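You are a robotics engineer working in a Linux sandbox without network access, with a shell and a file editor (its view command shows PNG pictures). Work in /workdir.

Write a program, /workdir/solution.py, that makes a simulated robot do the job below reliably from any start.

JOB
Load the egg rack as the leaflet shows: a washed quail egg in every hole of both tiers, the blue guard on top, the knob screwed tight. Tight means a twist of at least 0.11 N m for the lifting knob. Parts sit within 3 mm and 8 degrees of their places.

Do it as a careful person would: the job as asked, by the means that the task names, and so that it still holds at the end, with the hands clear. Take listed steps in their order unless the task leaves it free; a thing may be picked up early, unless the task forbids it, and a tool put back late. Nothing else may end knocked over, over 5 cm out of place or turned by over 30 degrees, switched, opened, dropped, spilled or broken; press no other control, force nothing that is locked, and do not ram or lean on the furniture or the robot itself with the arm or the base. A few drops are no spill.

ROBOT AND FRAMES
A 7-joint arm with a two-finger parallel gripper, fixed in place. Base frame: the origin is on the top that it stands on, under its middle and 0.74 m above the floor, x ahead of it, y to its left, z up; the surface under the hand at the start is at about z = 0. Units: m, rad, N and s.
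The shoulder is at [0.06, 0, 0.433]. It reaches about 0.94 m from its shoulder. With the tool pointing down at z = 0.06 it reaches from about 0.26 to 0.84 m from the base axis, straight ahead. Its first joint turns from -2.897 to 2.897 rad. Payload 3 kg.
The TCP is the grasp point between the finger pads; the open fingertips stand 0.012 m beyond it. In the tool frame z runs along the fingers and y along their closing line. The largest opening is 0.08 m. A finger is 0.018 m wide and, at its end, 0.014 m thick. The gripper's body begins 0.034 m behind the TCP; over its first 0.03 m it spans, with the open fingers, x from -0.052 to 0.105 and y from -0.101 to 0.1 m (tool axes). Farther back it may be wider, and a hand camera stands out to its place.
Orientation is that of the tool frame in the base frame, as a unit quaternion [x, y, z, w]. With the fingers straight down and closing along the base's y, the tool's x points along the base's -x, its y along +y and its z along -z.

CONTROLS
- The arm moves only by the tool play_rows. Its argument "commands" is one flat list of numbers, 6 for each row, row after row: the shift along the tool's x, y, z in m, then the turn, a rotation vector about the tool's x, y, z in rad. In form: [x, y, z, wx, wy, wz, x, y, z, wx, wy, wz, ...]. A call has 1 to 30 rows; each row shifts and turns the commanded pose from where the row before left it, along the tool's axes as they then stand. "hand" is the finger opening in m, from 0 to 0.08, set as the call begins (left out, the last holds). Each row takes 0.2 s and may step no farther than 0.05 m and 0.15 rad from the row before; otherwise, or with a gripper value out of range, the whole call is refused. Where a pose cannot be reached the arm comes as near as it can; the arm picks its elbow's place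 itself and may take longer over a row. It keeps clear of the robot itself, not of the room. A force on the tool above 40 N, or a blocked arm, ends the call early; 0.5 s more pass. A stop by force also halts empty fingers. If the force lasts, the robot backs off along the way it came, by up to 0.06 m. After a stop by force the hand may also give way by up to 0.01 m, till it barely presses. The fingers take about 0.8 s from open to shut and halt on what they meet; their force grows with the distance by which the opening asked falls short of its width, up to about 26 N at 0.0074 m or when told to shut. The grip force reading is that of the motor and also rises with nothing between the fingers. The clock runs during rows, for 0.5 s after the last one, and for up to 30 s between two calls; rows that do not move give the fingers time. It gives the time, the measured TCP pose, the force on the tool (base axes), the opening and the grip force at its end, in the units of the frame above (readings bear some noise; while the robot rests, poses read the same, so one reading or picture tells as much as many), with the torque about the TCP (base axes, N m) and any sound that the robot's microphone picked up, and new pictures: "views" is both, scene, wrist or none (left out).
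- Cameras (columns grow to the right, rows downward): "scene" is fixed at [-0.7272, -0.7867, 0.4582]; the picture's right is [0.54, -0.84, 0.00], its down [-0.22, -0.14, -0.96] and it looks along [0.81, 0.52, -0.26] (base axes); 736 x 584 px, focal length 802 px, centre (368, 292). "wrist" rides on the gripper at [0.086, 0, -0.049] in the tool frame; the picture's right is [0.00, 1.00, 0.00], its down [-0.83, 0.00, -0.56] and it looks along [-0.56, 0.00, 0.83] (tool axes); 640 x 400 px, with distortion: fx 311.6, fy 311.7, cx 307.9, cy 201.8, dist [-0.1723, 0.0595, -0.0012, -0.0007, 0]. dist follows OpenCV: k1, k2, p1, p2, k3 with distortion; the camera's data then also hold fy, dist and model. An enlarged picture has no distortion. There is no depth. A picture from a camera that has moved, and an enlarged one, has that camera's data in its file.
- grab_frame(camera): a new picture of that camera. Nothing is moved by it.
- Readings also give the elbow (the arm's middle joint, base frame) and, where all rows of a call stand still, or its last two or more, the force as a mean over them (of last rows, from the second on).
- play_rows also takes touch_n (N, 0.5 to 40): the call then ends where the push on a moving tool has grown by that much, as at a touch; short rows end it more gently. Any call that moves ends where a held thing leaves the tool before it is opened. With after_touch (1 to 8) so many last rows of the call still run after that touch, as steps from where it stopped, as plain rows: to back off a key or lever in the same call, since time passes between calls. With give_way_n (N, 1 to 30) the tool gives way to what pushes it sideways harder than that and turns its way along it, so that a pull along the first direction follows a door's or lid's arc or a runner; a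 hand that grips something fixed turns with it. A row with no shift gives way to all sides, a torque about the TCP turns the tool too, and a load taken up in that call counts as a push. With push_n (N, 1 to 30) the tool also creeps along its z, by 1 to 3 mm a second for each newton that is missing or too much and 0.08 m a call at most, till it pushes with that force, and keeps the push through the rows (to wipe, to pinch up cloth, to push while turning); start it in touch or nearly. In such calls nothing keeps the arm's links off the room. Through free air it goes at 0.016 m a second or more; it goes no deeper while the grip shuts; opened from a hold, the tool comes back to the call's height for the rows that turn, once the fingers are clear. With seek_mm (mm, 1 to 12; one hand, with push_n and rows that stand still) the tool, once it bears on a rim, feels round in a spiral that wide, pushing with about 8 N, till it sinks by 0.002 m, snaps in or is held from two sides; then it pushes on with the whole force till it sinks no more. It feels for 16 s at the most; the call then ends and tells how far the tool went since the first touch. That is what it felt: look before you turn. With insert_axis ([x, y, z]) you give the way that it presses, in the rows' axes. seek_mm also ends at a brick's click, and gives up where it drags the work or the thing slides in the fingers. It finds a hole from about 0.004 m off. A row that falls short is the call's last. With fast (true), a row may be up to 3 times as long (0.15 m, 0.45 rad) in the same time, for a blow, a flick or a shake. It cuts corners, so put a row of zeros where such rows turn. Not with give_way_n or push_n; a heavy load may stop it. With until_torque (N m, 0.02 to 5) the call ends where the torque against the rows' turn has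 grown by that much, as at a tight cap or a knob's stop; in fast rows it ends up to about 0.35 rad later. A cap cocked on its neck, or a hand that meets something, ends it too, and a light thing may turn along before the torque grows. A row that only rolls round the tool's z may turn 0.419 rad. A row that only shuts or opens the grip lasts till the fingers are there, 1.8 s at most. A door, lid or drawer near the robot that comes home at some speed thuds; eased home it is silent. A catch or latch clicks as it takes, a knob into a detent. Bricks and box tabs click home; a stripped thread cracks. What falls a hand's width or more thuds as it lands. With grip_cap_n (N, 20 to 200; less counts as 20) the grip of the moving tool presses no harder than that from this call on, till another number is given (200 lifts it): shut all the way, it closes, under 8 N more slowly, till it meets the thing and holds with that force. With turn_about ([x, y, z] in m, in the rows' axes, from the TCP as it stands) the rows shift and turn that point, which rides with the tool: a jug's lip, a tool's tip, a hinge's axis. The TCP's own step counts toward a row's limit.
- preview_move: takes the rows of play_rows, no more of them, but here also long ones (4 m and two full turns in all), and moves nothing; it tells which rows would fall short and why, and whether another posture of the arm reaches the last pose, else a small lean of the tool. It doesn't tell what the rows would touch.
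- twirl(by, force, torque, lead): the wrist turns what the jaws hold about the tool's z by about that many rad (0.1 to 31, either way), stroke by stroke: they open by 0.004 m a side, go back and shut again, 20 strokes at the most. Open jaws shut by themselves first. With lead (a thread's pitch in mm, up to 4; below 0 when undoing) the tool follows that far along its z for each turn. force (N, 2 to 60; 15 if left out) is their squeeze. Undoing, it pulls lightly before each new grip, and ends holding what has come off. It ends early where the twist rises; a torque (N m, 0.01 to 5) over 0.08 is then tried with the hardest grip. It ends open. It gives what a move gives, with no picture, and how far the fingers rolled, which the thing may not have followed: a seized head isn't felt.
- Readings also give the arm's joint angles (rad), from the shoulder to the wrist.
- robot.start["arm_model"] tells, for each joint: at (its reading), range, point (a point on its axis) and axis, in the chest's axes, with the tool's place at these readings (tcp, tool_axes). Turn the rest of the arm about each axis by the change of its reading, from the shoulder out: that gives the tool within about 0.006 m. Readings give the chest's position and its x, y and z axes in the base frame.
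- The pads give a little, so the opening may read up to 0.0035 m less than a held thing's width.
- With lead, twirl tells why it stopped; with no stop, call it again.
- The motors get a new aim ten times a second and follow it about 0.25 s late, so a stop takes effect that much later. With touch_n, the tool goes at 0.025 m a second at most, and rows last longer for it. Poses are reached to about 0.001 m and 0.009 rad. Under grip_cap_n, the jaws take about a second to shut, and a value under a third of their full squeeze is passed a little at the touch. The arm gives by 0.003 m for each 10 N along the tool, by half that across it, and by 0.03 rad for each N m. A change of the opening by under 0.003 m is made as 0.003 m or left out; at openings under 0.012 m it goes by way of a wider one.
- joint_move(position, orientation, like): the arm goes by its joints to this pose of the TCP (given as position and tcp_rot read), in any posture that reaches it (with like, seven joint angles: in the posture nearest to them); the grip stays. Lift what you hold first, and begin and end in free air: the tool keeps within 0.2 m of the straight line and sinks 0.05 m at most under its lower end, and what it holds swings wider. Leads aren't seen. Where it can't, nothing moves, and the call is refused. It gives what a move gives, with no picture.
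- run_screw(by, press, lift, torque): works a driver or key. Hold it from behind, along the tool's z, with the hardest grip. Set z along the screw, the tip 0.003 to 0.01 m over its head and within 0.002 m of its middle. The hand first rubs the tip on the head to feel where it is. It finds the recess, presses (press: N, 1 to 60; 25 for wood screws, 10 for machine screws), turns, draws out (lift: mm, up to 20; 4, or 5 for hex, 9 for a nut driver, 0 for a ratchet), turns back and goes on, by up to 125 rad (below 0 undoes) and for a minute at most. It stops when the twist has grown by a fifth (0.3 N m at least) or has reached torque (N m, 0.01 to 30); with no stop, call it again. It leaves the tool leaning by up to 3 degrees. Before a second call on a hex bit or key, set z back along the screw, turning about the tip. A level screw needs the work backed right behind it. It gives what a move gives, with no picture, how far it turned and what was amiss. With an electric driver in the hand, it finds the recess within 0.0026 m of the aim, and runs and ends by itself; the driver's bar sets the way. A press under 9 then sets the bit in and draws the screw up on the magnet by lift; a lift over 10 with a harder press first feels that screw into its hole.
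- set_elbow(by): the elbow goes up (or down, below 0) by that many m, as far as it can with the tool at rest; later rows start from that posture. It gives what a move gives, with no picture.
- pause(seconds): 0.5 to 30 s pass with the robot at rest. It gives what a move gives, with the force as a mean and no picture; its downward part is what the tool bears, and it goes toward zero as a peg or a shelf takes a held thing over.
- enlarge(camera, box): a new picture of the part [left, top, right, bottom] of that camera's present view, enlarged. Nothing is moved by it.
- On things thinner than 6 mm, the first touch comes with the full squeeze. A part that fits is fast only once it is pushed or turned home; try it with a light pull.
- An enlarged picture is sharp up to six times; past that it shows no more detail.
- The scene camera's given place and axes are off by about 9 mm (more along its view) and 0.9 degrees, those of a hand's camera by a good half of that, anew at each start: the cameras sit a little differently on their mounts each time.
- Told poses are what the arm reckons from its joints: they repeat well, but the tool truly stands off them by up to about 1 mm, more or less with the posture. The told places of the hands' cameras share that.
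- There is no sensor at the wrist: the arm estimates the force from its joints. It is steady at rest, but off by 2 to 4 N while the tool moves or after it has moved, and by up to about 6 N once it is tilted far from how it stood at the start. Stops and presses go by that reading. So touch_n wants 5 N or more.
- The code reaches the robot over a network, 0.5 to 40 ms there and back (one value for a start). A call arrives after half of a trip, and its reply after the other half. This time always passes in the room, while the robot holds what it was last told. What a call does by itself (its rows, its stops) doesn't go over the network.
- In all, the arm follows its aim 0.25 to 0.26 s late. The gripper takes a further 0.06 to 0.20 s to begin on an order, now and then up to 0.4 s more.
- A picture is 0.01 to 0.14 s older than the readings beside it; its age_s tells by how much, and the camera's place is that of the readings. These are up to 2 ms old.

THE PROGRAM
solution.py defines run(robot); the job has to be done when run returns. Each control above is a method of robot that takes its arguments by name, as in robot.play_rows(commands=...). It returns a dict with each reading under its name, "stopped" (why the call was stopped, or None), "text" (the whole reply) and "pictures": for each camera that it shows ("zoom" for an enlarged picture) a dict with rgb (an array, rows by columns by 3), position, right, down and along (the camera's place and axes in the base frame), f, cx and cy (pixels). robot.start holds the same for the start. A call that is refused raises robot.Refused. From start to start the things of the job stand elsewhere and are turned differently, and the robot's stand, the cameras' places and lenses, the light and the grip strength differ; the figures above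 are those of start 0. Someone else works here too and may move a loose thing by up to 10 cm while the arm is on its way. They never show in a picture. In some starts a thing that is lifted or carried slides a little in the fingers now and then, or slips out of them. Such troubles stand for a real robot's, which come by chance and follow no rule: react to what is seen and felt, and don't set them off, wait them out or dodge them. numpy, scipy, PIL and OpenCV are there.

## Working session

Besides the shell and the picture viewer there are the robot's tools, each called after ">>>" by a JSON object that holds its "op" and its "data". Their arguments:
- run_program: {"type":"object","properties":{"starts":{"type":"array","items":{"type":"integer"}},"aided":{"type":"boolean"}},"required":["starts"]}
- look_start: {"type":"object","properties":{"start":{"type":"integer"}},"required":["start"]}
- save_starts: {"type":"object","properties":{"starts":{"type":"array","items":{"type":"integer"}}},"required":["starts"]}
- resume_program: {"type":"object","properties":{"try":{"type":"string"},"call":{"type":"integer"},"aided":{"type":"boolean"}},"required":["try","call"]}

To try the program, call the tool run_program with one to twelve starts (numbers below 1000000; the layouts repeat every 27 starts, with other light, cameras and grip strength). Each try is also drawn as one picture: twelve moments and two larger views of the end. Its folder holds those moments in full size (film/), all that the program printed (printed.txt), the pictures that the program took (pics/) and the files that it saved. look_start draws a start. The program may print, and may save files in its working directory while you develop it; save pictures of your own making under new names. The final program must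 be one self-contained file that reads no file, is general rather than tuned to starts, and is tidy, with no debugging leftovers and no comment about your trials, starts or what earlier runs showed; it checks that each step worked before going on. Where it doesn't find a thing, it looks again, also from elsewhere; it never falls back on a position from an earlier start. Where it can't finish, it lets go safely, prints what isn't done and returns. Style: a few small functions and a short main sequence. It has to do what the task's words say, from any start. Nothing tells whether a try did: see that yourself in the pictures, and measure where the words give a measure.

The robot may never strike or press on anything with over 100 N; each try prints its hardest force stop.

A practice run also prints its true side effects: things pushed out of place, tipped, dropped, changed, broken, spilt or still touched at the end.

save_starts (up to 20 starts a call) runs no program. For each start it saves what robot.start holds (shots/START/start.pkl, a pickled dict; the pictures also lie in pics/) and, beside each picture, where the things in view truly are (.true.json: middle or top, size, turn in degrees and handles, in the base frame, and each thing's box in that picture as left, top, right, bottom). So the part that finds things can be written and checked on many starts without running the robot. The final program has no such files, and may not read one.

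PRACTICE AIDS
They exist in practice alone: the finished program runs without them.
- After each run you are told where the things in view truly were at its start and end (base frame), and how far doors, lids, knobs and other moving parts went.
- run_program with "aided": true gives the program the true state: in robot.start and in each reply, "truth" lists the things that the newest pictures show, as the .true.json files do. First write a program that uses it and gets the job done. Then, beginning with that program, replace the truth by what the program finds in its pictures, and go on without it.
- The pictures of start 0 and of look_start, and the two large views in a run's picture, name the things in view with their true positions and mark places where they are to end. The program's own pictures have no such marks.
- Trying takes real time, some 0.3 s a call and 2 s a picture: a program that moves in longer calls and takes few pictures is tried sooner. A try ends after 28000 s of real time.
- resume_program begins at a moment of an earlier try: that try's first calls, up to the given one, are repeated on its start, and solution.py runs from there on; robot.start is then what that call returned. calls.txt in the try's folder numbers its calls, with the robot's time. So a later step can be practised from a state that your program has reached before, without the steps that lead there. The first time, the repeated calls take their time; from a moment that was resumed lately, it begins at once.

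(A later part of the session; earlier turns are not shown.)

```bash
cd /workdir && cat dev/screw_tail2.py dev/resume_table2.py; cat src/a_head.py src/d_arm.py src/e_cell.py
```

```text
def egg_tilts(bench):
    t = bench.robot.grab_frame(camera='scene')['truth'] + bench.robot.grab_frame(camera='wrist')['truth']
    c = bench.rack.pose[:2, 3]
    out = {}
    for x in t:
        if 'quail' in x['name']:
            d = np.subtract(x['centre'][:2], c)
            out[int(x['centre'][2] > 0.06), int(round((np.arctan2(d[1], d[0]) - yaw_of(bench.rack.pose)) / SIXTH)) % 6] = x['tilt']
    y = {x['name']: x for x in t}
    return ' '.join(''.join(str(min(9, out.get((l, k), -1))).replace('-1', '.') for k in range(6)) for l in (0, 1)) + ' knob %s rack %s %s' % (y.get('lifting knob', {}).get('centre'), y['egg rack foot']['centre'][:2], y['egg rack foot']['yaw'])

def real_run(robot):
    robot.start['pictures'] = robot.grab_frame(camera='wrist')['pictures']
    row = min(TABLE, key=lambda r: np.linalg.norm(np.array(r['joints']) - robot.start['joint angles']))
    robot.start.setdefault('arm_model', dict(at=row['at'], range=[[-3, 3]] * 7, point=np.array(row['pivots']), axis=np.array(row['axes'])))
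    bench = Bench(robot); arm = bench.arm
    arm.home, arm.home_pose, arm.pivots, arm.axes, arm.offsets = (np.array(row[k]) for k in ('at', 'home', 'pivots', 'axes', 'dq'))
    arm.rest()
    P = lambda v: upright(np.array(v[:2]) / 1000, v[2] / 1000, v[3] * DEG)
    shapes = {s.name: s for s in (TIER, GUARD, SPACER, KNOB, EGG)}
    tray, board, leaflet = (Thing(s, P(row['sc'][s.name])) for s in (TRAY, BOARD, LEAFLET))
    bench.scenery = [tray, board, leaflet, Thing(WALL, upright(leaflet.pose[:2, 3], 0.0, yaw_of(board.pose)))]
    bench.mount = np.array(row['mount'])
    bench.mounted = [Thing(shapes[n], np.array(p)) for n, p in row['mounted']]
    bench.rack = Thing(rack_shape(bench.mounted), P(row['rack']))
    bench.wanted, bench.stocked = [], True
    print('before', egg_tilts(bench))
    turn = min(YAWS, key=lambda t: angle_between(attitude(t, 0), arm.pose))
    experiment(bench, turn)
    print('after ', egg_tilts(bench), 'turned', bench.turned)
    print('\n'.join(l[:100] for l in LINES if ' stroke ' in l)[:0])

def experiment(bench, turn):
    while THREAD_TURN - bench.turned > 0.2:
        left = THREAD_TURN - bench.turned
        count = int(left / STROKE) + 1
        strokes(bench, turn, [left / count] * min(count, 5))

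TABLE = [{'home': [[-0.999998, -0.002, 2e-06, 0.0426], [-0.002, 0.999996, -0.002, 0.4887], [2e-06, -0.002, -0.999998, 0.2895], [0.0, 0.0, 0.0, 1.0]], 'at': [1.60204, 0.04625, 0.00401, 2.42077, 0.0007, 0.67562, 1.60343], 'pivots': [[0.0601, 0.0, 0.433], [0.0601, 0.0, 0.433], [0.0596, 0.0146, 0.7486999999999999], [0.0567, 0.097, 0.7449], [0.046000000000000006, 0.401, 0.4965], [0.046000000000000006, 0.401, 0.4965], [0.0429, 0.4888, 0.38939999999999997]], 'axes': [[0.0, 0.0, 1.0], [-0.999513148681957, -0.031200410444099103, 0.0], [-0.001400043675043675, 0.046201441276441275, 0.9989311621436622], [-0.999383805116656, -0.03509943121832562, 0.00019999675907877849], [-0.02210055008953768, 0.6241155344289803, -0.7810194398157885], [-0.9994010593656844, -0.034600036676058314, 0.0006000006360010111], [-0.000599999460000729, -0.001199998920001458, -0.999999100001215]], 'dq': [0.0, 0.0008726646259971648, 0.0006981317007977319, -0.00017453292519943296, -0.00017453292519943296, -0.003141592653589793, 0.00017453292519943296], 'sc': {'tray': [313.4, 48.6, 0.0, 0.4], 'egg board': [263.0, 563.3, 0.0, -1.1], 'leaflet': [500.3, 275.0, 0.0, 3.1]}, 'rack': [326.2, 331.8, 0.0, -19.8], 'mount': [[-0.004674, -0.830536, -0.556945, 0.084037], [0.99996, 0.000377, -0.008955, 0.002977], [0.007647, -0.556965, 0.830501, -0.056891], [0.0, 0.0, 0.0, 1.0]], 'mounted': [('tier', [[-0.5, -0.86603, 0.0, 0.0], [0.86603, -0.5, 0.0, 0.0], [0.0, 0.0, 1.0, 0.024], [0.0, 0.0, 0.0, 1.0]]), ('egg', [[-0.86212, -0.5067, 0.0, -0.023], [0.5067, -0.86212, 0.0, -0.03984], [0.0, 0.0, 1.0, 0.019], [0.0, 0.0, 0.0, 1.0]]), ('egg', [[-0.64715, 0.76236, 0.0, 0.023], [-0.76236, -0.64715, 0.0, -0.03984], [0.0, 0.0, 1.0, 0.019], [0.0, 0.0, 0.0, 1.0]]), ('egg', [[0.00578, -0.99998, 0.0, -0.046], [0.99998, 0.00578, 0.0, 0.0], [0.0,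 0.0, 1.0, 0.019], [0.0, 0.0, 0.0, 1.0]]), ('egg', [[0.86082, 0.5089, 0.0, 0.046], [-0.5089, 0.86082, 0.0, 0.0], [0.0, 0.0, 1.0, 0.019], [0.0, 0.0, 0.0, 1.0]]), ('egg', [[0.78038, -0.62531, 0.0, -0.023], [0.62531, 0.78038, 0.0, 0.03984], [0.0, 0.0, 1.0, 0.019], [0.0, 0.0, 0.0, 1.0]]), ('egg', [[0.98773, -0.15619, 0.0, 0.023], [0.15619, 0.98773, 0.0, 0.03984], [0.0, 0.0, 1.0, 0.019], [0.0, 0.0, 0.0, 1.0]]), ('spacer', [[0.50733, -0.86175, 0.0, 0.0], [0.86175, 0.50733, 0.0, -0.0], [0.0, 0.0, 1.0, 0.057], [0.0, 0.0, 0.0, 1.0]]), ('tier', [[-0.5, -0.86603, 0.0, -0.0], [0.86603, -0.5, 0.0, 0.0], [0.0, 0.0, 1.0, 0.073], [0.0, 0.0, 0.0, 1.0]]), ('egg', [[-0.98707, 0.16028, 0.0, -0.023], [-0.16028, -0.98707, 0.0, -0.03984], [0.0, 0.0, 1.0, 0.068], [0.0, 0.0, 0.0, 1.0]]), ('egg', [[-0.63352, -0.77373, 0.0, 0.023], [0.77373, -0.63352, 0.0, -0.03984], [0.0, 0.0, 1.0, 0.068], [0.0, 0.0, 0.0, 1.0]]), ('egg', [[-0.64205, -0.76666, 0.0, -0.046], [0.76666, -0.64205, 0.0, 0.0], [0.0, 0.0, 1.0, 0.068], [0.0, 0.0, 0.0, 1.0]]), ('egg', [[-0.64266, 0.76615, 0.0, 0.046], [-0.76615, -0.64266, 0.0, 0.0], [0.0, 0.0, 1.0, 0.068], [0.0, 0.0, 0.0, 1.0]]), ('egg', [[-0.86574, -0.50049, 0.0, -0.023], [0.50049, -0.86574, 0.0, 0.03984], [0.0, 0.0, 1.0, 0.068], [0.0, 0.0, 0.0, 1.0]]), ('egg', [[0.18367, 0.98299, 0.0, 0.023], [-0.98299, 0.18367, 0.0, 0.03984], [0.0, 0.0, 1.0, 0.068], [0.0, 0.0, 0.0, 1.0]]), ('guard', [[0.5, 0.86603, 0.0, 0.0], [-0.86603, 0.5, 0.0, 0.0], [0.0, 0.0, 1.0, 0.106], [0.0, 0.0, 0.0, 1.0]]), ('knob', [[-0.641, -0.76754, 0.0, -0.0], [0.76754, -0.641, 0.0, 0.0], [0.0, 0.0, 1.0, 0.1273], [0.0, 0.0, 0.0, 1.0]])], 'joints': [0.824, 0.072, 0.068, 2.649, -0.009, 0.419, 0.202]}, {'home': [[-0.999998, -0.002, -0.0, 0.5232], [-0.002, 0.999998, -0.0, 0.1054], [0.0, 0.0, -1.0, 0.2673], [0.0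, 0.0, 0.0, 1.0]], 'at': [0.22096, 0.05934, 0.00244, 2.47837, -0.00087, 0.60371, 0.22358], 'pivots': [[0.059899999999999995, -0.0002, 0.433], [0.059899999999999995, -0.0002, 0.433], [0.07819999999999999, 0.0039000000000000003, 0.7484999999999999], [0.1585, 0.0222, 0.7436], [0.4373, 0.0856, 0.4743], [0.4373, 0.0856, 0.4743], [0.5231, 0.1051, 0.3673]], 'axes': [[0.0, 0.0, 1.0], [-0.21910051488681498, 0.9757022929030825, 0.0], [0.05790218150578312, 0.013000489802680147, 0.9982376093104095], [-0.22160813538397767, 0.975135797892223, 0.00010000367120215599], [0.5536049796991886, 0.1259011324857801, -0.8232074047839092], [-0.22220022997735706, 0.9750010091265666, -0.000300000310500482], [9.999999500000038e-05, -0.00029999998500000106, -0.9999999500000037]], 'dq': [-0.0, -0.00017453292519943296, -0.00017453292519943296, 0.00017453292519943296, -0.0, -0.0, -0.00017453292519943296], 'sc': {'tray': [320.2, 47.7, 0.0, 0.2], 'egg board': [263.0, 561.9, 0.0, -1.0], 'leaflet': [501.1, 273.5, 0.0, 3.0]}, 'rack': [326.6, 331.4, 0.0, -19.1], 'mount': [[-0.004384, -0.829092, -0.559095, 0.082406], [0.999983, -0.005836, 0.000815, -6.6e-05], [-0.003938, -0.559082, 0.829103, -0.036669], [0.0, 0.0, 0.0, 1.0]], 'mounted': [('tier', [[0.5, -0.86603, 0.0, 0.0], [0.86603, 0.5, 0.0, -0.0], [0.0, 0.0, 1.0, 0.024], [0.0, 0.0, 0.0, 1.0]]), ('egg', [[-0.85789, -0.51384, 0.0, -0.023], [0.51384, -0.85789, 0.0, -0.03984], [0.0, 0.0, 1.0, 0.019], [0.0, 0.0, 0.0, 1.0]]), ('egg', [[-0.65935, 0.75183, 0.0, 0.023], [-0.75183, -0.65935, 0.0, -0.03984], [0.0, 0.0, 1.0, 0.019], [0.0, 0.0, 0.0, 1.0]]), ('egg', [[0.03784, -0.99928, 0.0, -0.046], [0.99928, 0.03784, 0.0, 0.0], [0.0, 0.0, 1.0, 0.019], [0.0, 0.0, 0.0, 1.0]]), ('egg', [[-0.38731, 0.92195, 0.0, 0.046], [-0.92195, -0.38731, 0.0, 0.0], [0.0, 0.0, 1.0, 0.019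], [0.0, 0.0, 0.0, 1.0]]), ('egg', [[0.79727, -0.60362, 0.0, -0.023], [0.60362, 0.79727, 0.0, 0.03984], [0.0, 0.0, 1.0, 0.019], [0.0, 0.0, 0.0, 1.0]]), ('egg', [[-0.5616, 0.82741, 0.0, 0.023], [-0.82741, -0.5616, 0.0, 0.03984], [0.0, 0.0, 1.0, 0.019], [0.0, 0.0, 0.0, 1.0]]), ('spacer', [[0.58545, 0.81071, 0.0, 0.0], [-0.81071, 0.58545, 0.0, 0.0], [0.0, 0.0, 1.0, 0.057], [0.0, 0.0, 0.0, 1.0]]), ('tier', [[-0.5, -0.86603, 0.0, -0.0], [0.86603, -0.5, 0.0, 0.0], [0.0, 0.0, 1.0, 0.073], [0.0, 0.0, 0.0, 1.0]]), ('egg', [[-0.60946, -0.79282, 0.0, 0.023], [0.79282, -0.60946, 0.0, -0.03984], [0.0, 0.0, 1.0, 0.068], [0.0, 0.0, 0.0, 1.0]]), ('egg', [[-0.84581, -0.53349, 0.0, -0.046], [0.53349, -0.84581, 0.0, 0.0], [0.0, 0.0, 1.0, 0.068], [0.0, 0.0, 0.0, 1.0]]), ('egg', [[0.78155, -0.62384, 0.0, 0.023], [0.62384, 0.78155, 0.0, 0.03984], [0.0, 0.0, 1.0, 0.068], [0.0, 0.0, 0.0, 1.0]]), ('egg', [[-0.94427, 0.32917, 0.0, -0.023], [-0.32917, -0.94427, 0.0, -0.03984], [0.0, 0.0, 1.0, 0.068], [0.0, 0.0, 0.0, 1.0]]), ('egg', [[0.9984, 0.05655, 0.0, 0.046], [-0.05655, 0.9984, 0.0, 0.0], [0.0, 0.0, 1.0, 0.068], [0.0, 0.0, 0.0, 1.0]]), ('egg', [[-0.05321, 0.99858, 0.0, -0.023], [-0.99858, -0.05321, 0.0, 0.03984], [0.0, 0.0, 1.0, 0.068], [0.0, 0.0, 0.0, 1.0]]), ('guard', [[0.5, -0.86603, 0.0, 0.0], [0.86603, 0.5, 0.0, 0.0], [0.0, 0.0, 1.0, 0.106], [0.0, 0.0, 0.0, 1.0]]), ('knob', [[-0.62978, -0.77678, 0.0, 0.0], [0.77678, -0.62978, 0.0, 0.0], [0.0, 0.0, 1.0, 0.1273], [0.0, 0.0, 0.0, 1.0]])], 'joints': [0.798, 0.072, 0.093, 2.646, -0.01, 0.426, -1.721]}, {'home': [[-0.999992, -0.004, 0.0, 0.2164], [-0.004, 0.999992, 0.0, 0.3551], [-0.0, -0.0, -1.0, 0.246], [0.0, 0.0, 0.0, 1.0]], 'at': [1.13499, -0.10228, 0.02129, 2.76513, 0.00419, 0.47822, 1.15017], 'pivots': [[0.0601, -0.0001, 0.4329], [0.0601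, -0.0001, 0.4329], [0.0465, -0.0293, 0.7473000000000001], [0.0795, 0.0458, 0.7557], [0.18089999999999998, 0.27440000000000003, 0.4529], [0.18089999999999998, 0.27440000000000003, 0.4529], [0.21669999999999998, 0.3549, 0.3459]], 'axes': [[0.0, 0.0, 1.0], [-0.9065583128744517, 0.4220805910702692, 0.0], [-0.043098719771543496, -0.0925972494395575, 0.9947704507826328], [-0.9152877489554698, 0.402794608630245, -0.002199970553591209], [0.18730115284214363, 0.42080259004791265, -0.8876054632284393], [-0.9137496674858115, 0.40627762081361923, -0.00019998898391022362], [0.00039999993600001535, 0.00039999993600001535, -0.9999998400000384]], 'dq': [0.0, 0.0005235987755982988, -0.00017453292519943296, 0.0, 0.0005235987755982988, -0.00034906585039886593, -0.0], 'sc': {'tray': [307.8, -46.0, 0.0, 3.3], 'egg board': [264.0, 450.1, 0.0, 0.0], 'leaflet': [508.6, 190.0, 0.0, 5.2]}, 'rack': [301.3, 219.2, 0.0, -24.8], 'mount': [[0.000902, -0.82492, -0.565249, 0.089214], [0.999981, 0.004212, -0.004551, 0.002592], [0.006135, -0.565235, 0.824907, -0.057758], [0.0, 0.0, 0.0, 1.0]], 'mounted': [('tier', [[-0.5, -0.86603, 0.0, 0.0], [0.86603, -0.5, 0.0, 0.0], [0.0, 0.0, 1.0, 0.024], [0.0, 0.0, 0.0, 1.0]]), ('egg', [[-0.83282, -0.55355, 0.0, -0.023], [0.55355, -0.83282, 0.0, -0.03984], [0.0, 0.0, 1.0, 0.019], [0.0, 0.0, 0.0, 1.0]]), ('egg', [[0.7239, 0.6899, 0.0, 0.023], [-0.6899, 0.7239, 0.0, -0.03984], [0.0, 0.0, 1.0, 0.019], [0.0, 0.0, 0.0, 1.0]]), ('egg', [[0.07551, -0.99715, 0.0, -0.046], [0.99715, 0.07551, 0.0, 0.0], [0.0, 0.0, 1.0, 0.019], [0.0, 0.0, 0.0, 1.0]]), ('egg', [[0.99472, -0.10266, 0.0, 0.046], [0.10266, 0.99472, 0.0, 0.0], [0.0, 0.0, 1.0, 0.019], [0.0, 0.0, 0.0, 1.0]]), ('egg', [[0.81131, -0.58462, 0.0, -0.023], [0.58462, 0.81131, 0.0, 0.03984], [0.0, 0.0, 1.0, 0.019], [0.0, 0.0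, 0.0, 1.0]]), ('egg', [[0.99322, -0.11626, 0.0, 0.023], [0.11626, 0.99322, 0.0, 0.03984], [0.0, 0.0, 1.0, 0.019], [0.0, 0.0, 0.0, 1.0]]), ('spacer', [[-0.95297, 0.30307, 0.0, 0.0], [-0.30307, -0.95297, 0.0, 0.0], [0.0, 0.0, 1.0, 0.057], [0.0, 0.0, 0.0, 1.0]]), ('tier', [[0.5, -0.86603, 0.0, -0.0], [0.86603, 0.5, 0.0, 0.0], [0.0, 0.0, 1.0, 0.073], [0.0, 0.0, 0.0, 1.0]]), ('egg', [[-0.08982, 0.99596, 0.0, -0.023], [-0.99596, -0.08982, 0.0, -0.03984], [0.0, 0.0, 1.0, 0.068], [0.0, 0.0, 0.0, 1.0]]), ('egg', [[-0.82285, 0.56826, 0.0, 0.023], [-0.56826, -0.82285, 0.0, -0.03984], [0.0, 0.0, 1.0, 0.068], [0.0, 0.0, 0.0, 1.0]]), ('egg', [[-0.55996, -0.82852, 0.0, -0.046], [0.82852, -0.55996, 0.0, 0.0], [0.0, 0.0, 1.0, 0.068], [0.0, 0.0, 0.0, 1.0]]), ('egg', [[0.58608, -0.81025, 0.0, 0.046], [0.81025, 0.58608, 0.0, -0.0], [0.0, 0.0, 1.0, 0.068], [0.0, 0.0, 0.0, 1.0]]), ('egg', [[0.27342, -0.9619, 0.0, -0.023], [0.9619, 0.27342, 0.0, 0.03984], [0.0, 0.0, 1.0, 0.068], [0.0, 0.0, 0.0, 1.0]]), ('egg', [[0.90397, 0.42759, 0.0, 0.023], [-0.42759, 0.90397, 0.0, 0.03984], [0.0, 0.0, 1.0, 0.068], [0.0, 0.0, 0.0, 1.0]]), ('guard', [[-0.5, -0.86603, 0.0, 0.0], [0.86603, -0.5, 0.0, 0.0], [0.0, 0.0, 1.0, 0.106], [0.0, 0.0, 0.0, 1.0]]), ('knob', [[0.90464, -0.42618, 0.0, 0.0], [0.42618, 0.90464, 0.0, 0.0], [0.0, 0.0, 1.0, 0.1273], [0.0, 0.0, 0.0, 1.0]])], 'joints': [0.677, -0.166, 0.07, 2.957, 0.028, 0.353, 0.372]}, {'home': [[-1.0, 0.0, 0.0, 0.4275], [0.0, 1.0, 0.0, -0.1637], [-0.0, 0.0, -1.0, 0.3386], [0.0, 0.0, 0.0, 1.0]], 'at': [0.07679, -0.34226, -0.50946, 2.65465, -0.22951, 0.80233, -0.24679], 'pivots': [[0.0602, 0.0, 0.433], [0.0602, 0.0, 0.433], [-0.0456, -0.0081, 0.7307], [0.0252, -0.0431, 0.7549], [0.3424, -0.1422, 0.5456], [0.3424, -0.1422, 0.5456], [0.42769999999999997, -0.1636, 0.4386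]], 'axes': [[0.0, 0.0, 1.0], [-0.07680356223182637, 0.9970462440772253, 0.0], [-0.3346910086468275, -0.025799306910929635, 0.9419746941897563], [0.3910903421432496, 0.9056776345669679, 0.1636959575782408], [0.6970065588625785, -0.1753016495962841, -0.6953065428653528], [0.2441118409320236, 0.9697470387209475, 0.00030001455255881633], [-0.000299999962500007, 0.00039999995000000943, -0.9999998750000235]], 'dq': [0.0, 0.0010471975511965976, -0.0, -0.00034906585039886593, 0.0, 0.0005235987755982988, -0.0], 'sc': {'tray': [318.0, -171.0, 0.0, 0.7], 'egg board': [263.8, 299.6, 0.0, -0.1], 'leaflet': [522.3, 118.1, 0.0, 10.0]}, 'rack': [383.0, 88.4, 0.0, 29.3], 'mount': [[0.004026, -0.822509, -0.568738, 0.088369], [0.999966, 0.007369, -0.003578, 0.001778], [0.007134, -0.568704, 0.822511, -0.051821], [0.0, 0.0, 0.0, 1.0]], 'mounted': [('tier', [[-0.5, -0.86603, 0.0, -0.0], [0.86603, -0.5, 0.0, -0.0], [0.0, 0.0, 1.0, 0.024], [0.0, 0.0, 0.0, 1.0]]), ('egg', [[-0.00698, -0.99998, 0.0, -0.046], [0.99998, -0.00698, 0.0, 0.0], [0.0, 0.0, 1.0, 0.019], [0.0, 0.0, 0.0, 1.0]]), ('egg', [[-0.33162, 0.94341, 0.0, -0.023], [-0.94341, -0.33162, 0.0, -0.03984], [0.0, 0.0, 1.0, 0.019], [0.0, 0.0, 0.0, 1.0]]), ('egg', [[0.85829, -0.51317, 0.0, -0.023], [0.51317, 0.85829, 0.0, 0.03984], [0.0, 0.0, 1.0, 0.019], [0.0, 0.0, 0.0, 1.0]]), ('egg', [[0.65305, 0.75731, 0.0, 0.023], [-0.75731, 0.65305, 0.0, -0.03984], [0.0, 0.0, 1.0, 0.019], [0.0, 0.0, 0.0, 1.0]]), ('egg', [[0.8668, 0.49866, 0.0, 0.023], [-0.49866, 0.8668, 0.0, 0.03984], [0.0, 0.0, 1.0, 0.019], [0.0, 0.0, 0.0, 1.0]]), ('egg', [[0.857, 0.51532, 0.0, 0.046], [-0.51532, 0.857, 0.0, -0.0], [0.0, 0.0, 1.0, 0.019], [0.0, 0.0, 0.0, 1.0]]), ('spacer', [[0.75313, 0.65788, 0.0, 0.0], [-0.65788, 0.75313, 0.0, 0.0], [0.0, 0.0, 1.0, 0.057], [0.0, 0.0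, 0.0, 1.0]]), ('tier', [[-0.5, -0.86603, 0.0, 0.0], [0.86603, -0.5, 0.0, 0.0], [0.0, 0.0, 1.0, 0.073], [0.0, 0.0, 0.0, 1.0]]), ('egg', [[-0.86859, -0.49553, 0.0, -0.046], [0.49553, -0.86859, 0.0, 0.0], [0.0, 0.0, 1.0, 0.068], [0.0, 0.0, 0.0, 1.0]]), ('egg', [[0.32705, 0.94501, 0.0, -0.023], [-0.94501, 0.32705, 0.0, -0.03984], [0.0, 0.0, 1.0, 0.068], [0.0, 0.0, 0.0, 1.0]]), ('egg', [[0.36651, -0.93041, 0.0, -0.023], [0.93041, 0.36651, 0.0, 0.03984], [0.0, 0.0, 1.0, 0.068], [0.0, 0.0, 0.0, 1.0]]), ('egg', [[0.98154, 0.19123, 0.0, 0.023], [-0.19123, 0.98154, 0.0, -0.03984], [0.0, 0.0, 1.0, 0.068], [0.0, 0.0, 0.0, 1.0]]), ('egg', [[0.98747, -0.1578, 0.0, 0.023], [0.1578, 0.98747, 0.0, 0.03984], [0.0, 0.0, 1.0, 0.068], [0.0, 0.0, 0.0, 1.0]]), ('egg', [[-0.94976, 0.31298, 0.0, 0.046], [-0.31298, -0.94976, 0.0, 0.0], [0.0, 0.0, 1.0, 0.068], [0.0, 0.0, 0.0, 1.0]]), ('guard', [[0.5, -0.86603, 0.0, -0.0], [0.86603, 0.5, 0.0, 0.0], [0.0, 0.0, 1.0, 0.106], [0.0, 0.0, 0.0, 1.0]]), ('knob', [[0.9828, -0.18467, 0.0, 0.0], [0.18467, 0.9828, 0.0, 0.0], [0.0, 0.0, 1.0, 0.1273], [0.0, 0.0, 0.0, 1.0]])], 'joints': [2.171, 0.707, -1.634, 2.831, 1.171, 0.778, -0.517]}, {'home': [[-0.999964, 0.005994, 0.006006, 0.4969], [0.006006, 0.99998, 0.001982, 0.0779], [-0.005994, 0.002018, -0.99998, 0.3548], [0.0, 0.0, 0.0, 1.0]], 'at': [0.13317, -0.20769, 0.04328, 2.51781, 0.01414, 0.82659, 0.17139], 'pivots': [[0.06, 0.0002, 0.433], [0.06, 0.0002, 0.433], [-0.0046, -0.008499999999999999, 0.7422], [0.0749, 0.0058, 0.7592], [0.4093, 0.06330000000000001, 0.5614], [0.4093, 0.06330000000000001, 0.5614], [0.4966, 0.0781, 0.45489999999999997]], 'axes': [[0.0, 0.0, 1.0], [-0.1326942458387911, 0.9911570194077598, 0.0], [-0.20449659924983146, -0.027399544349366173, 0.9784837279509051], [-0.17450291247791408, 0.984616433385411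, -0.008900148544718827], [0.7286024043919018, 0.12300040590200921, -0.6738022235510065], [-0.16519331145822586, 0.9862600671383059, 0.0014999392686884912], [0.004599939166206788, 0.002299969583103394, -0.9999867752623451]], 'dq': [0.0, 0.0013962634015954637, -0.0008726646259971648, 0.00017453292519943296, -0.002617993877991494, 0.0022689280275926286, 0.00017453292519943296], 'sc': {'tray': [109.6, -313.8, 0.0, -51.4], 'egg board': [438.3, 59.5, 0.0, -46.4], 'leaflet': [487.6, -206.5, 0.0, -46.8]}, 'rack': [325.8, -158.0, 0.0, 12.6], 'mount': [[-0.004848, -0.830334, -0.557245, 0.078666], [0.999978, -0.006547, 0.001057, 0.002032], [-0.004526, -0.557228, 0.830347, -0.045467], [0.0, 0.0, 0.0, 1.0]], 'mounted': [('tier', [[-0.5, -0.86603, 0.0, 0.0], [0.86603, -0.5, 0.0, 0.0], [0.0, 0.0, 1.0, 0.024], [0.0, 0.0, 0.0, 1.0]]), ('egg', [[-0.99896, -0.04569, 0.0, -0.023], [0.04569, -0.99896, 0.0, 0.03984], [0.0, 0.0, 1.0, 0.019], [0.0, 0.0, 0.0, 1.0]]), ('egg', [[-0.80859, 0.58838, 0.0, -0.046], [-0.58838, -0.80859, 0.0, 0.0], [0.0, 0.0, 1.0, 0.019], [0.0, 0.0, 0.0, 1.0]]), ('egg', [[0.90429, -0.42692, 0.0, 0.023], [0.42692, 0.90429, 0.0, 0.03984], [0.0, 0.0, 1.0, 0.019], [0.0, 0.0, 0.0, 1.0]]), ('egg', [[0.2564, 0.96657, 0.0, -0.023], [-0.96657, 0.2564, 0.0, -0.03984], [0.0, 0.0, 1.0, 0.019], [0.0, 0.0, 0.0, 1.0]]), ('egg', [[0.40747, 0.91322, 0.0, 0.046], [-0.91322, 0.40747, 0.0, -0.0], [0.0, 0.0, 1.0, 0.019], [0.0, 0.0, 0.0, 1.0]]), ('egg', [[0.74654, -0.66534, 0.0, 0.023], [0.66534, 0.74654, 0.0, -0.03984], [0.0, 0.0, 1.0, 0.019], [0.0, 0.0, 0.0, 1.0]]), ('spacer', [[0.67091, 0.74154, 0.0, 0.0], [-0.74154, 0.67091, 0.0, -0.0], [0.0, 0.0, 1.0, 0.057], [0.0, 0.0, 0.0, 1.0]]), ('tier', [[-0.5, -0.86603, 0.0, 0.0], [0.86603, -0.5, 0.0, 0.0], [0.0, 0.0, 1.0, 0.073], [0.0, 0.0, 0.0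, 1.0]]), ('egg', [[-0.92268, -0.38557, 0.0, -0.023], [0.38557, -0.92268, 0.0, 0.03984], [0.0, 0.0, 1.0, 0.068], [0.0, 0.0, 0.0, 1.0]]), ('egg', [[-0.6943, 0.71969, 0.0, -0.046], [-0.71969, -0.6943, 0.0, 0.0], [0.0, 0.0, 1.0, 0.068], [0.0, 0.0, 0.0, 1.0]]), ('egg', [[0.0946, -0.99552, 0.0, 0.023], [0.99552, 0.0946, 0.0, 0.03984], [0.0, 0.0, 1.0, 0.068], [0.0, 0.0, 0.0, 1.0]]), ('egg', [[0.59158, -0.80625, 0.0, -0.023], [0.80625, 0.59158, 0.0, -0.03984], [0.0, 0.0, 1.0, 0.068], [0.0, 0.0, 0.0, 1.0]]), ('egg', [[0.83986, -0.5428, 0.0, 0.046], [0.5428, 0.83986, 0.0, -0.0], [0.0, 0.0, 1.0, 0.068], [0.0, 0.0, 0.0, 1.0]]), ('egg', [[0.96248, 0.27135, 0.0, 0.023], [-0.27135, 0.96248, 0.0, -0.03984], [0.0, 0.0, 1.0, 0.068], [0.0, 0.0, 0.0, 1.0]]), ('guard', [[0.5, -0.86603, 0.0, 0.0], [0.86603, 0.5, 0.0, 0.0], [0.0, 0.0, 1.0, 0.106], [0.0, 0.0, 0.0, 1.0]]), ('knob', [[-0.53753, 0.84325, 0.0, -0.0], [-0.84325, -0.53753, 0.0, 0.0], [0.0, 0.0, 1.0, 0.1273], [0.0, 0.0, 0.0, 1.0]])], 'joints': [1.436, 1.0, -1.627, 2.887, 1.358, 1.038, -0.185]}, {'home': [[-0.999974, 0.004, 0.006, 0.4916], [0.004, 0.999992, -1.2e-05, -0.1608], [-0.006, 1.2e-05, -0.999982, 0.261], [0.0, 0.0, 0.0, 1.0]], 'at': [-0.33458, 0.03735, -0.02182, 2.5316, 0.00384, 0.56845, -0.35692], 'pivots': [[0.06, -0.0001, 0.4331], [0.06, -0.0001, 0.4331], [0.0712, -0.004, 0.7489], [0.1484, -0.0327, 0.7458], [0.4083, -0.12969999999999998, 0.4678], [0.4083, -0.12969999999999998, 0.4678], [0.4912, -0.16069999999999998, 0.36119999999999997]], 'axes': [[0.0, 0.0, 1.0], [0.32829178460088426, 0.9445763622722976, 0.0], [0.03530003759456006, -0.012300013099520928, 0.9993010642562001], [0.348798967556584, 0.937197225900317, -0.0007999976320105139], [0.5075882824597475, -0.18959562323555582, -0.8404805977293495], [0.3519120883878577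, 0.9360321532567061, 0.0013000446573009806], [0.0044999542356981325, -0.00029999694904654216, -0.9999898301551406]], 'dq': [-0.0, -0.00017453292519943296, 0.0022689280275926286, -0.0027925268031909274, -0.0020943951023931952, 0.006108652381980153, 0.00017453292519943296], 'sc': {'tray': [198.1, -248.9, 0.0, -47.8], 'egg board': [505.9, 136.0, 0.0, -45.5], 'leaflet': [600.6, -123.5, 0.0, -41.0]}, 'rack': [376.1, -62.6, 0.0, -16.5], 'mount': [[-0.002518, -0.826482, -0.562957, 0.07968], [0.999997, -0.001745, -0.001911, -0.000216], [0.000597, -0.56296, 0.826484, -0.050476], [0.0, 0.0, 0.0, 1.0]], 'mounted': [('tier', [[-0.5, -0.86603, 0.0, -0.0], [0.86603, -0.5, 0.0, 0.0], [0.0, 0.0, 1.0, 0.024], [0.0, 0.0, 0.0, 1.0]]), ('egg', [[-0.59401, -0.80446, 0.0, -0.046], [0.80446, -0.59401, 0.0, 0.0], [0.0, 0.0, 1.0, 0.019], [0.0, 0.0, 0.0, 1.0]]), ('egg', [[0.11146, 0.99377, 0.0, -0.023], [-0.99377, 0.11146, 0.0, -0.03984], [0.0, 0.0, 1.0, 0.019], [0.0, 0.0, 0.0, 1.0]]), ('egg', [[0.40643, -0.91368, 0.0, -0.023], [0.91368, 0.40643, 0.0, 0.03984], [0.0, 0.0, 1.0, 0.019], [0.0, 0.0, 0.0, 1.0]]), ('egg', [[0.9679, 0.25132, 0.0, 0.023], [-0.25132, 0.9679, 0.0, -0.03984], [0.0, 0.0, 1.0, 0.019], [0.0, 0.0, 0.0, 1.0]]), ('egg', [[0.99672, 0.0809, 0.0, 0.023], [-0.0809, 0.99672, 0.0, 0.03984], [0.0, 0.0, 1.0, 0.019], [0.0, 0.0, 0.0, 1.0]]), ('egg', [[0.07921, -0.99686, 0.0, 0.046], [0.99686, 0.07921, 0.0, 0.0], [0.0, 0.0, 1.0, 0.019], [0.0, 0.0, 0.0, 1.0]]), ('spacer', [[0.96464, 0.26356, 0.0, 0.0], [-0.26356, 0.96464, 0.0, 0.0], [0.0, 0.0, 1.0, 0.057], [0.0, 0.0, 0.0, 1.0]]), ('tier', [[0.5, -0.86603, 0.0, 0.0], [0.86603, 0.5, 0.0, 0.0], [0.0, 0.0, 1.0, 0.073], [0.0, 0.0, 0.0, 1.0]]), ('egg', [[-0.39936, 0.9168, 0.0, -0.046], [-0.9168, -0.39936, 0.0, 0.0], [0.0, 0.0, 1.0, 0.068], [0.0,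 0.0, 0.0, 1.0]]), ('egg', [[0.71095, 0.70324, 0.0, -0.023], [-0.70324, 0.71095, 0.0, -0.03984], [0.0, 0.0, 1.0, 0.068], [0.0, 0.0, 0.0, 1.0]]), ('egg', [[-0.26445, -0.9644, 0.0, -0.023], [0.9644, -0.26445, 0.0, 0.03984], [0.0, 0.0, 1.0, 0.068], [0.0, 0.0, 0.0, 1.0]]), ('egg', [[0.96237, -0.27173, 0.0, 0.023], [0.27173, 0.96237, 0.0, -0.03984], [0.0, 0.0, 1.0, 0.068], [0.0, 0.0, 0.0, 1.0]]), ('egg', [[0.55885, -0.82927, 0.0, 0.023], [0.82927, 0.55885, 0.0, 0.03984], [0.0, 0.0, 1.0, 0.068], [0.0, 0.0, 0.0, 1.0]]), ('egg', [[0.80926, -0.58746, 0.0, 0.046], [0.58746, 0.80926, 0.0, 0.0], [0.0, 0.0, 1.0, 0.068], [0.0, 0.0, 0.0, 1.0]]), ('guard', [[0.5, -0.86603, 0.0, 0.0], [0.86603, 0.5, 0.0, 0.0], [0.0, 0.0, 1.0, 0.106], [0.0, 0.0, 0.0, 1.0]]), ('knob', [[0.99813, 0.06113, 0.0, 0.0], [-0.06113, 0.99813, 0.0, 0.0], [0.0, 0.0, 1.0, 0.1273], [0.0, 0.0, 0.0, 1.0]])], 'joints': [1.728, 0.916, -1.618, 2.848, 1.307, 0.963, -0.003]}, {'home': [[-0.999998, -0.002, 2e-06, 0.1204], [-0.002, 0.999996, -0.002, 0.3803], [2e-06, -0.002, -0.999998, 0.308], [0.0, 0.0, 0.0, 1.0]], 'at': [1.37323, -0.28641, 0.04294, 2.73964, 0.01815, 0.69045, 1.39836], 'pivots': [[0.0602, 0.0, 0.433], [0.0602, 0.0, 0.433], [0.0427, -0.0875, 0.7362], [0.0547, -0.0093, 0.7594000000000001], [0.1056, 0.2941, 0.5152], [0.1056, 0.2941, 0.5152], [0.12050000000000001, 0.3805, 0.4081]], 'axes': [[0.0, 0.0, 1.0], [-0.9805229396025111, 0.1964045949392485, 0.0], [-0.055498175804941444, -0.276990895458897, 0.9592684693636095], [-0.9877141540452419, 0.15580223266199117, -0.01210017339672717], [0.10819676442413913, 0.6258812833000802, -0.7723769024140947], [-0.985512432317751, 0.1696021395444856, -0.0006000075691432273], [0.00019999946700213067, -0.0022999938705245025, -0.9999973350106534]], 'dq': [0.0, 0.00034906585039886593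, -0.0029670597283903604, 0.0019198621771937625, -0.0010471975511965976, -0.004537856055185257, 0.0], 'sc': {'tray': [309.0, 46.9, 0.0, 5.1], 'egg board': [265.0, 549.6, 0.0, -0.1], 'leaflet': [520.4, 386.1, 0.0, 10.2]}, 'rack': [276.0, 329.9, 0.0, -29.3], 'mount': [[0.001385, -0.830132, -0.557565, 0.083124], [0.99999, -0.001278, 0.004387, 0.003114], [-0.004354, -0.557565, 0.830122, -0.043925], [0.0, 0.0, 0.0, 1.0]], 'mounted': [('tier', [[-0.5, -0.86603, 0.0, 0.0], [0.86603, -0.5, 0.0, 0.0], [0.0, 0.0, 1.0, 0.024], [0.0, 0.0, 0.0, 1.0]]), ('egg', [[-0.92858, -0.37113, 0.0, -0.023], [0.37113, -0.92858, 0.0, -0.03984], [0.0, 0.0, 1.0, 0.019], [0.0, 0.0, 0.0, 1.0]]), ('egg', [[0.61596, 0.78778, 0.0, 0.023], [-0.78778, 0.61596, 0.0, -0.03984], [0.0, 0.0, 1.0, 0.019], [0.0, 0.0, 0.0, 1.0]]), ('egg', [[-0.13577, -0.99074, 0.0, -0.046], [0.99074, -0.13577, 0.0, 0.0], [0.0, 0.0, 1.0, 0.019], [0.0, 0.0, 0.0, 1.0]]), ('egg', [[0.99003, -0.14086, 0.0, 0.046], [0.14086, 0.99003, 0.0, -0.0], [0.0, 0.0, 1.0, 0.019], [0.0, 0.0, 0.0, 1.0]]), ('egg', [[0.45621, 0.88987, 0.0, -0.023], [-0.88987, 0.45621, 0.0, 0.03984], [0.0, 0.0, 1.0, 0.019], [0.0, 0.0, 0.0, 1.0]]), ('egg', [[0.39453, -0.91888, 0.0, 0.023], [0.91888, 0.39453, 0.0, 0.03984], [0.0, 0.0, 1.0, 0.019], [0.0, 0.0, 0.0, 1.0]]), ('spacer', [[-0.95864, 0.28463, 0.0, -0.0], [-0.28463, -0.95864, 0.0, 0.0], [0.0, 0.0, 1.0, 0.057], [0.0, 0.0, 0.0, 1.0]]), ('tier', [[0.5, -0.86603, 0.0, 0.0], [0.86603, 0.5, 0.0, 0.0], [0.0, 0.0, 1.0, 0.073], [0.0, 0.0, 0.0, 1.0]]), ('egg', [[-0.98683, 0.16175, 0.0, -0.023], [-0.16175, -0.98683, 0.0, -0.03984], [0.0, 0.0, 1.0, 0.068], [0.0, 0.0, 0.0, 1.0]]), ('egg', [[0.93662, 0.35035, 0.0, 0.023], [-0.35035, 0.93662, 0.0, -0.03984], [0.0, 0.0, 1.0, 0.068], [0.0, 0.0, 0.0, 1.0]]), ('egg', [[0.64392, 0.76509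, 0.0, -0.046], [-0.76509, 0.64392, 0.0, 0.0], [0.0, 0.0, 1.0, 0.068], [0.0, 0.0, 0.0, 1.0]]), ('egg', [[-0.63826, 0.76982, 0.0, 0.046], [-0.76982, -0.63826, 0.0, 0.0], [0.0, 0.0, 1.0, 0.068], [0.0, 0.0, 0.0, 1.0]]), ('egg', [[0.34573, -0.93833, 0.0, -0.023], [0.93833, 0.34573, 0.0, 0.03984], [0.0, 0.0, 1.0, 0.068], [0.0, 0.0, 0.0, 1.0]]), ('egg', [[0.76958, -0.63855, 0.0, 0.023], [0.63855, 0.76958, 0.0, 0.03984], [0.0, 0.0, 1.0, 0.068], [0.0, 0.0, 0.0, 1.0]]), ('guard', [[-0.5, -0.86603, 0.0, 0.0], [0.86603, -0.5, 0.0, 0.0], [0.0, 0.0, 1.0, 0.106], [0.0, 0.0, 0.0, 1.0]]), ('knob', [[0.87352, -0.48678, 0.0, -0.0], [0.48678, 0.87352, 0.0, 0.0], [0.0, 0.0, 1.0, 0.1273], [0.0, 0.0, 0.0, 1.0]])], 'joints': [0.922, 0.002, 0.072, 2.745, -0.005, 0.393, 0.302]}, {'home': [[-0.999998, 0.0, 0.002, 0.3798], [0.0, 1.0, 0.0, -0.2588], [-0.002, 0.0, -0.999998, 0.3353], [0.0, 0.0, 0.0, 1.0]], 'at': [-0.67457, -0.26773, -0.00559, 2.63597, -0.00105, 0.77248, -0.67981], 'pivots': [[0.0602, -0.0001, 0.433], [0.0602, -0.0001, 0.433], [-0.0051, 0.0521, 0.7378], [0.056799999999999996, 0.002, 0.7596], [0.31139999999999995, -0.2035, 0.5424], [0.31139999999999995, -0.2035, 0.5424], [0.38, -0.2588, 0.4355]], 'axes': [[0.0, 0.0, 1.0], [0.6246218715177535, 0.7809273446497177, 0.0], [-0.2064999328875327, 0.16519994631002619, 0.9643996865701528], [0.6288925445230767, 0.7774907829014027, 0.001499982217816211], [0.5436916435236581, -0.43839326194734546, -0.7156889999446058], [0.628285744358189, 0.7779823477807911, 0.0006999841175405575], [0.0009999994950003824, 9.999994950003825e-05, -0.9999994950003824]], 'dq': [-0.0, 0.0015707963267948964, -0.0008726646259971648, 0.0008726646259971648, -0.0012217304763960308, -0.0013962634015954637, -0.0], 'sc': {'tray': [196.4, -248.7, 0.0, -47.9], 'egg board': [509.3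, 130.9, 0.0, -45.9], 'leaflet': [599.2, -124.6, 0.0, -41.3]}, 'rack': [375.6, -63.3, 0.0, -16.1], 'mount': [[0.003059, -0.827155, -0.561965, 0.086392], [0.999995, 0.002508, 0.001753, 0.003886], [-4.1e-05, -0.561968, 0.827159, -0.046554], [0.0, 0.0, 0.0, 1.0]], 'mounted': [('tier', [[-0.5, -0.86603, 0.0, 0.0], [0.86603, -0.5, 0.0, 0.0], [0.0, 0.0, 1.0, 0.024], [0.0, 0.0, 0.0, 1.0]]), ('egg', [[-0.71321, -0.70095, 0.0, -0.046], [0.70095, -0.71321, 0.0, 0.0], [0.0, 0.0, 1.0, 0.019], [0.0, 0.0, 0.0, 1.0]]), ('egg', [[0.7122, 0.70198, 0.0, -0.023], [-0.70198, 0.7122, 0.0, -0.03984], [0.0, 0.0, 1.0, 0.019], [0.0, 0.0, 0.0, 1.0]]), ('egg', [[0.42957, -0.90303, 0.0, -0.023], [0.90303, 0.42957, 0.0, 0.03984], [0.0, 0.0, 1.0, 0.019], [0.0, 0.0, 0.0, 1.0]]), ('egg', [[0.96795, 0.25114, 0.0, 0.023], [-0.25114, 0.96795, 0.0, -0.03984], [0.0, 0.0, 1.0, 0.019], [0.0, 0.0, 0.0, 1.0]]), ('egg', [[0.97767, 0.21017, 0.0, 0.023], [-0.21017, 0.97767, 0.0, 0.03984], [0.0, 0.0, 1.0, 0.019], [0.0, 0.0, 0.0, 1.0]]), ('egg', [[0.98233, 0.18715, 0.0, 0.046], [-0.18715, 0.98233, 0.0, -0.0], [0.0, 0.0, 1.0, 0.019], [0.0, 0.0, 0.0, 1.0]]), ('spacer', [[0.98401, 0.17812, 0.0, -0.0], [-0.17812, 0.98401, 0.0, -0.0], [0.0, 0.0, 1.0, 0.057], [0.0, 0.0, 0.0, 1.0]]), ('tier', [[0.5, -0.86603, 0.0, 0.0], [0.86603, 0.5, 0.0, 0.0], [0.0, 0.0, 1.0, 0.073], [0.0, 0.0, 0.0, 1.0]]), ('egg', [[-0.59037, -0.80713, 0.0, -0.046], [0.80713, -0.59037, 0.0, 0.0], [0.0, 0.0, 1.0, 0.068], [0.0, 0.0, 0.0, 1.0]]), ('egg', [[0.73002, 0.68342, 0.0, -0.023], [-0.68342, 0.73002, 0.0, -0.03984], [0.0, 0.0, 1.0, 0.068], [0.0, 0.0, 0.0, 1.0]]), ('egg', [[-0.28112, -0.95967, 0.0, -0.023], [0.95967, -0.28112, 0.0, 0.03984], [0.0, 0.0, 1.0, 0.068], [0.0, 0.0, 0.0, 1.0]]), ('egg', [[0.97228, 0.23383, 0.0, 0.023], [-0.23383, 0.97228, 0.0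, -0.03984], [0.0, 0.0, 1.0, 0.068], [0.0, 0.0, 0.0, 1.0]]), ('egg', [[0.70279, -0.7114, 0.0, 0.023], [0.7114, 0.70279, 0.0, 0.03984], [0.0, 0.0, 1.0, 0.068], [0.0, 0.0, 0.0, 1.0]]), ('egg', [[0.07634, -0.99708, 0.0, 0.046], [0.99708, 0.07634, 0.0, 0.0], [0.0, 0.0, 1.0, 0.068], [0.0, 0.0, 0.0, 1.0]]), ('guard', [[1.0, -0.0, 0.0, 0.0], [-0.0, 1.0, 0.0, 0.0], [0.0, 0.0, 1.0, 0.106], [0.0, 0.0, 0.0, 1.0]]), ('knob', [[0.10339, 0.99464, 0.0, 0.0], [-0.99464, 0.10339, 0.0, 0.0], [0.0, 0.0, 1.0, 0.1273], [0.0, 0.0, 0.0, 1.0]])], 'joints': [1.73, 0.922, -1.616, 2.852, 1.311, 0.967, -0.003]}]
< truncated lines 41-698 >
...view)
        return rolled_egg(part.skin, views, thing.pose) if len(views) > 1 else None
```

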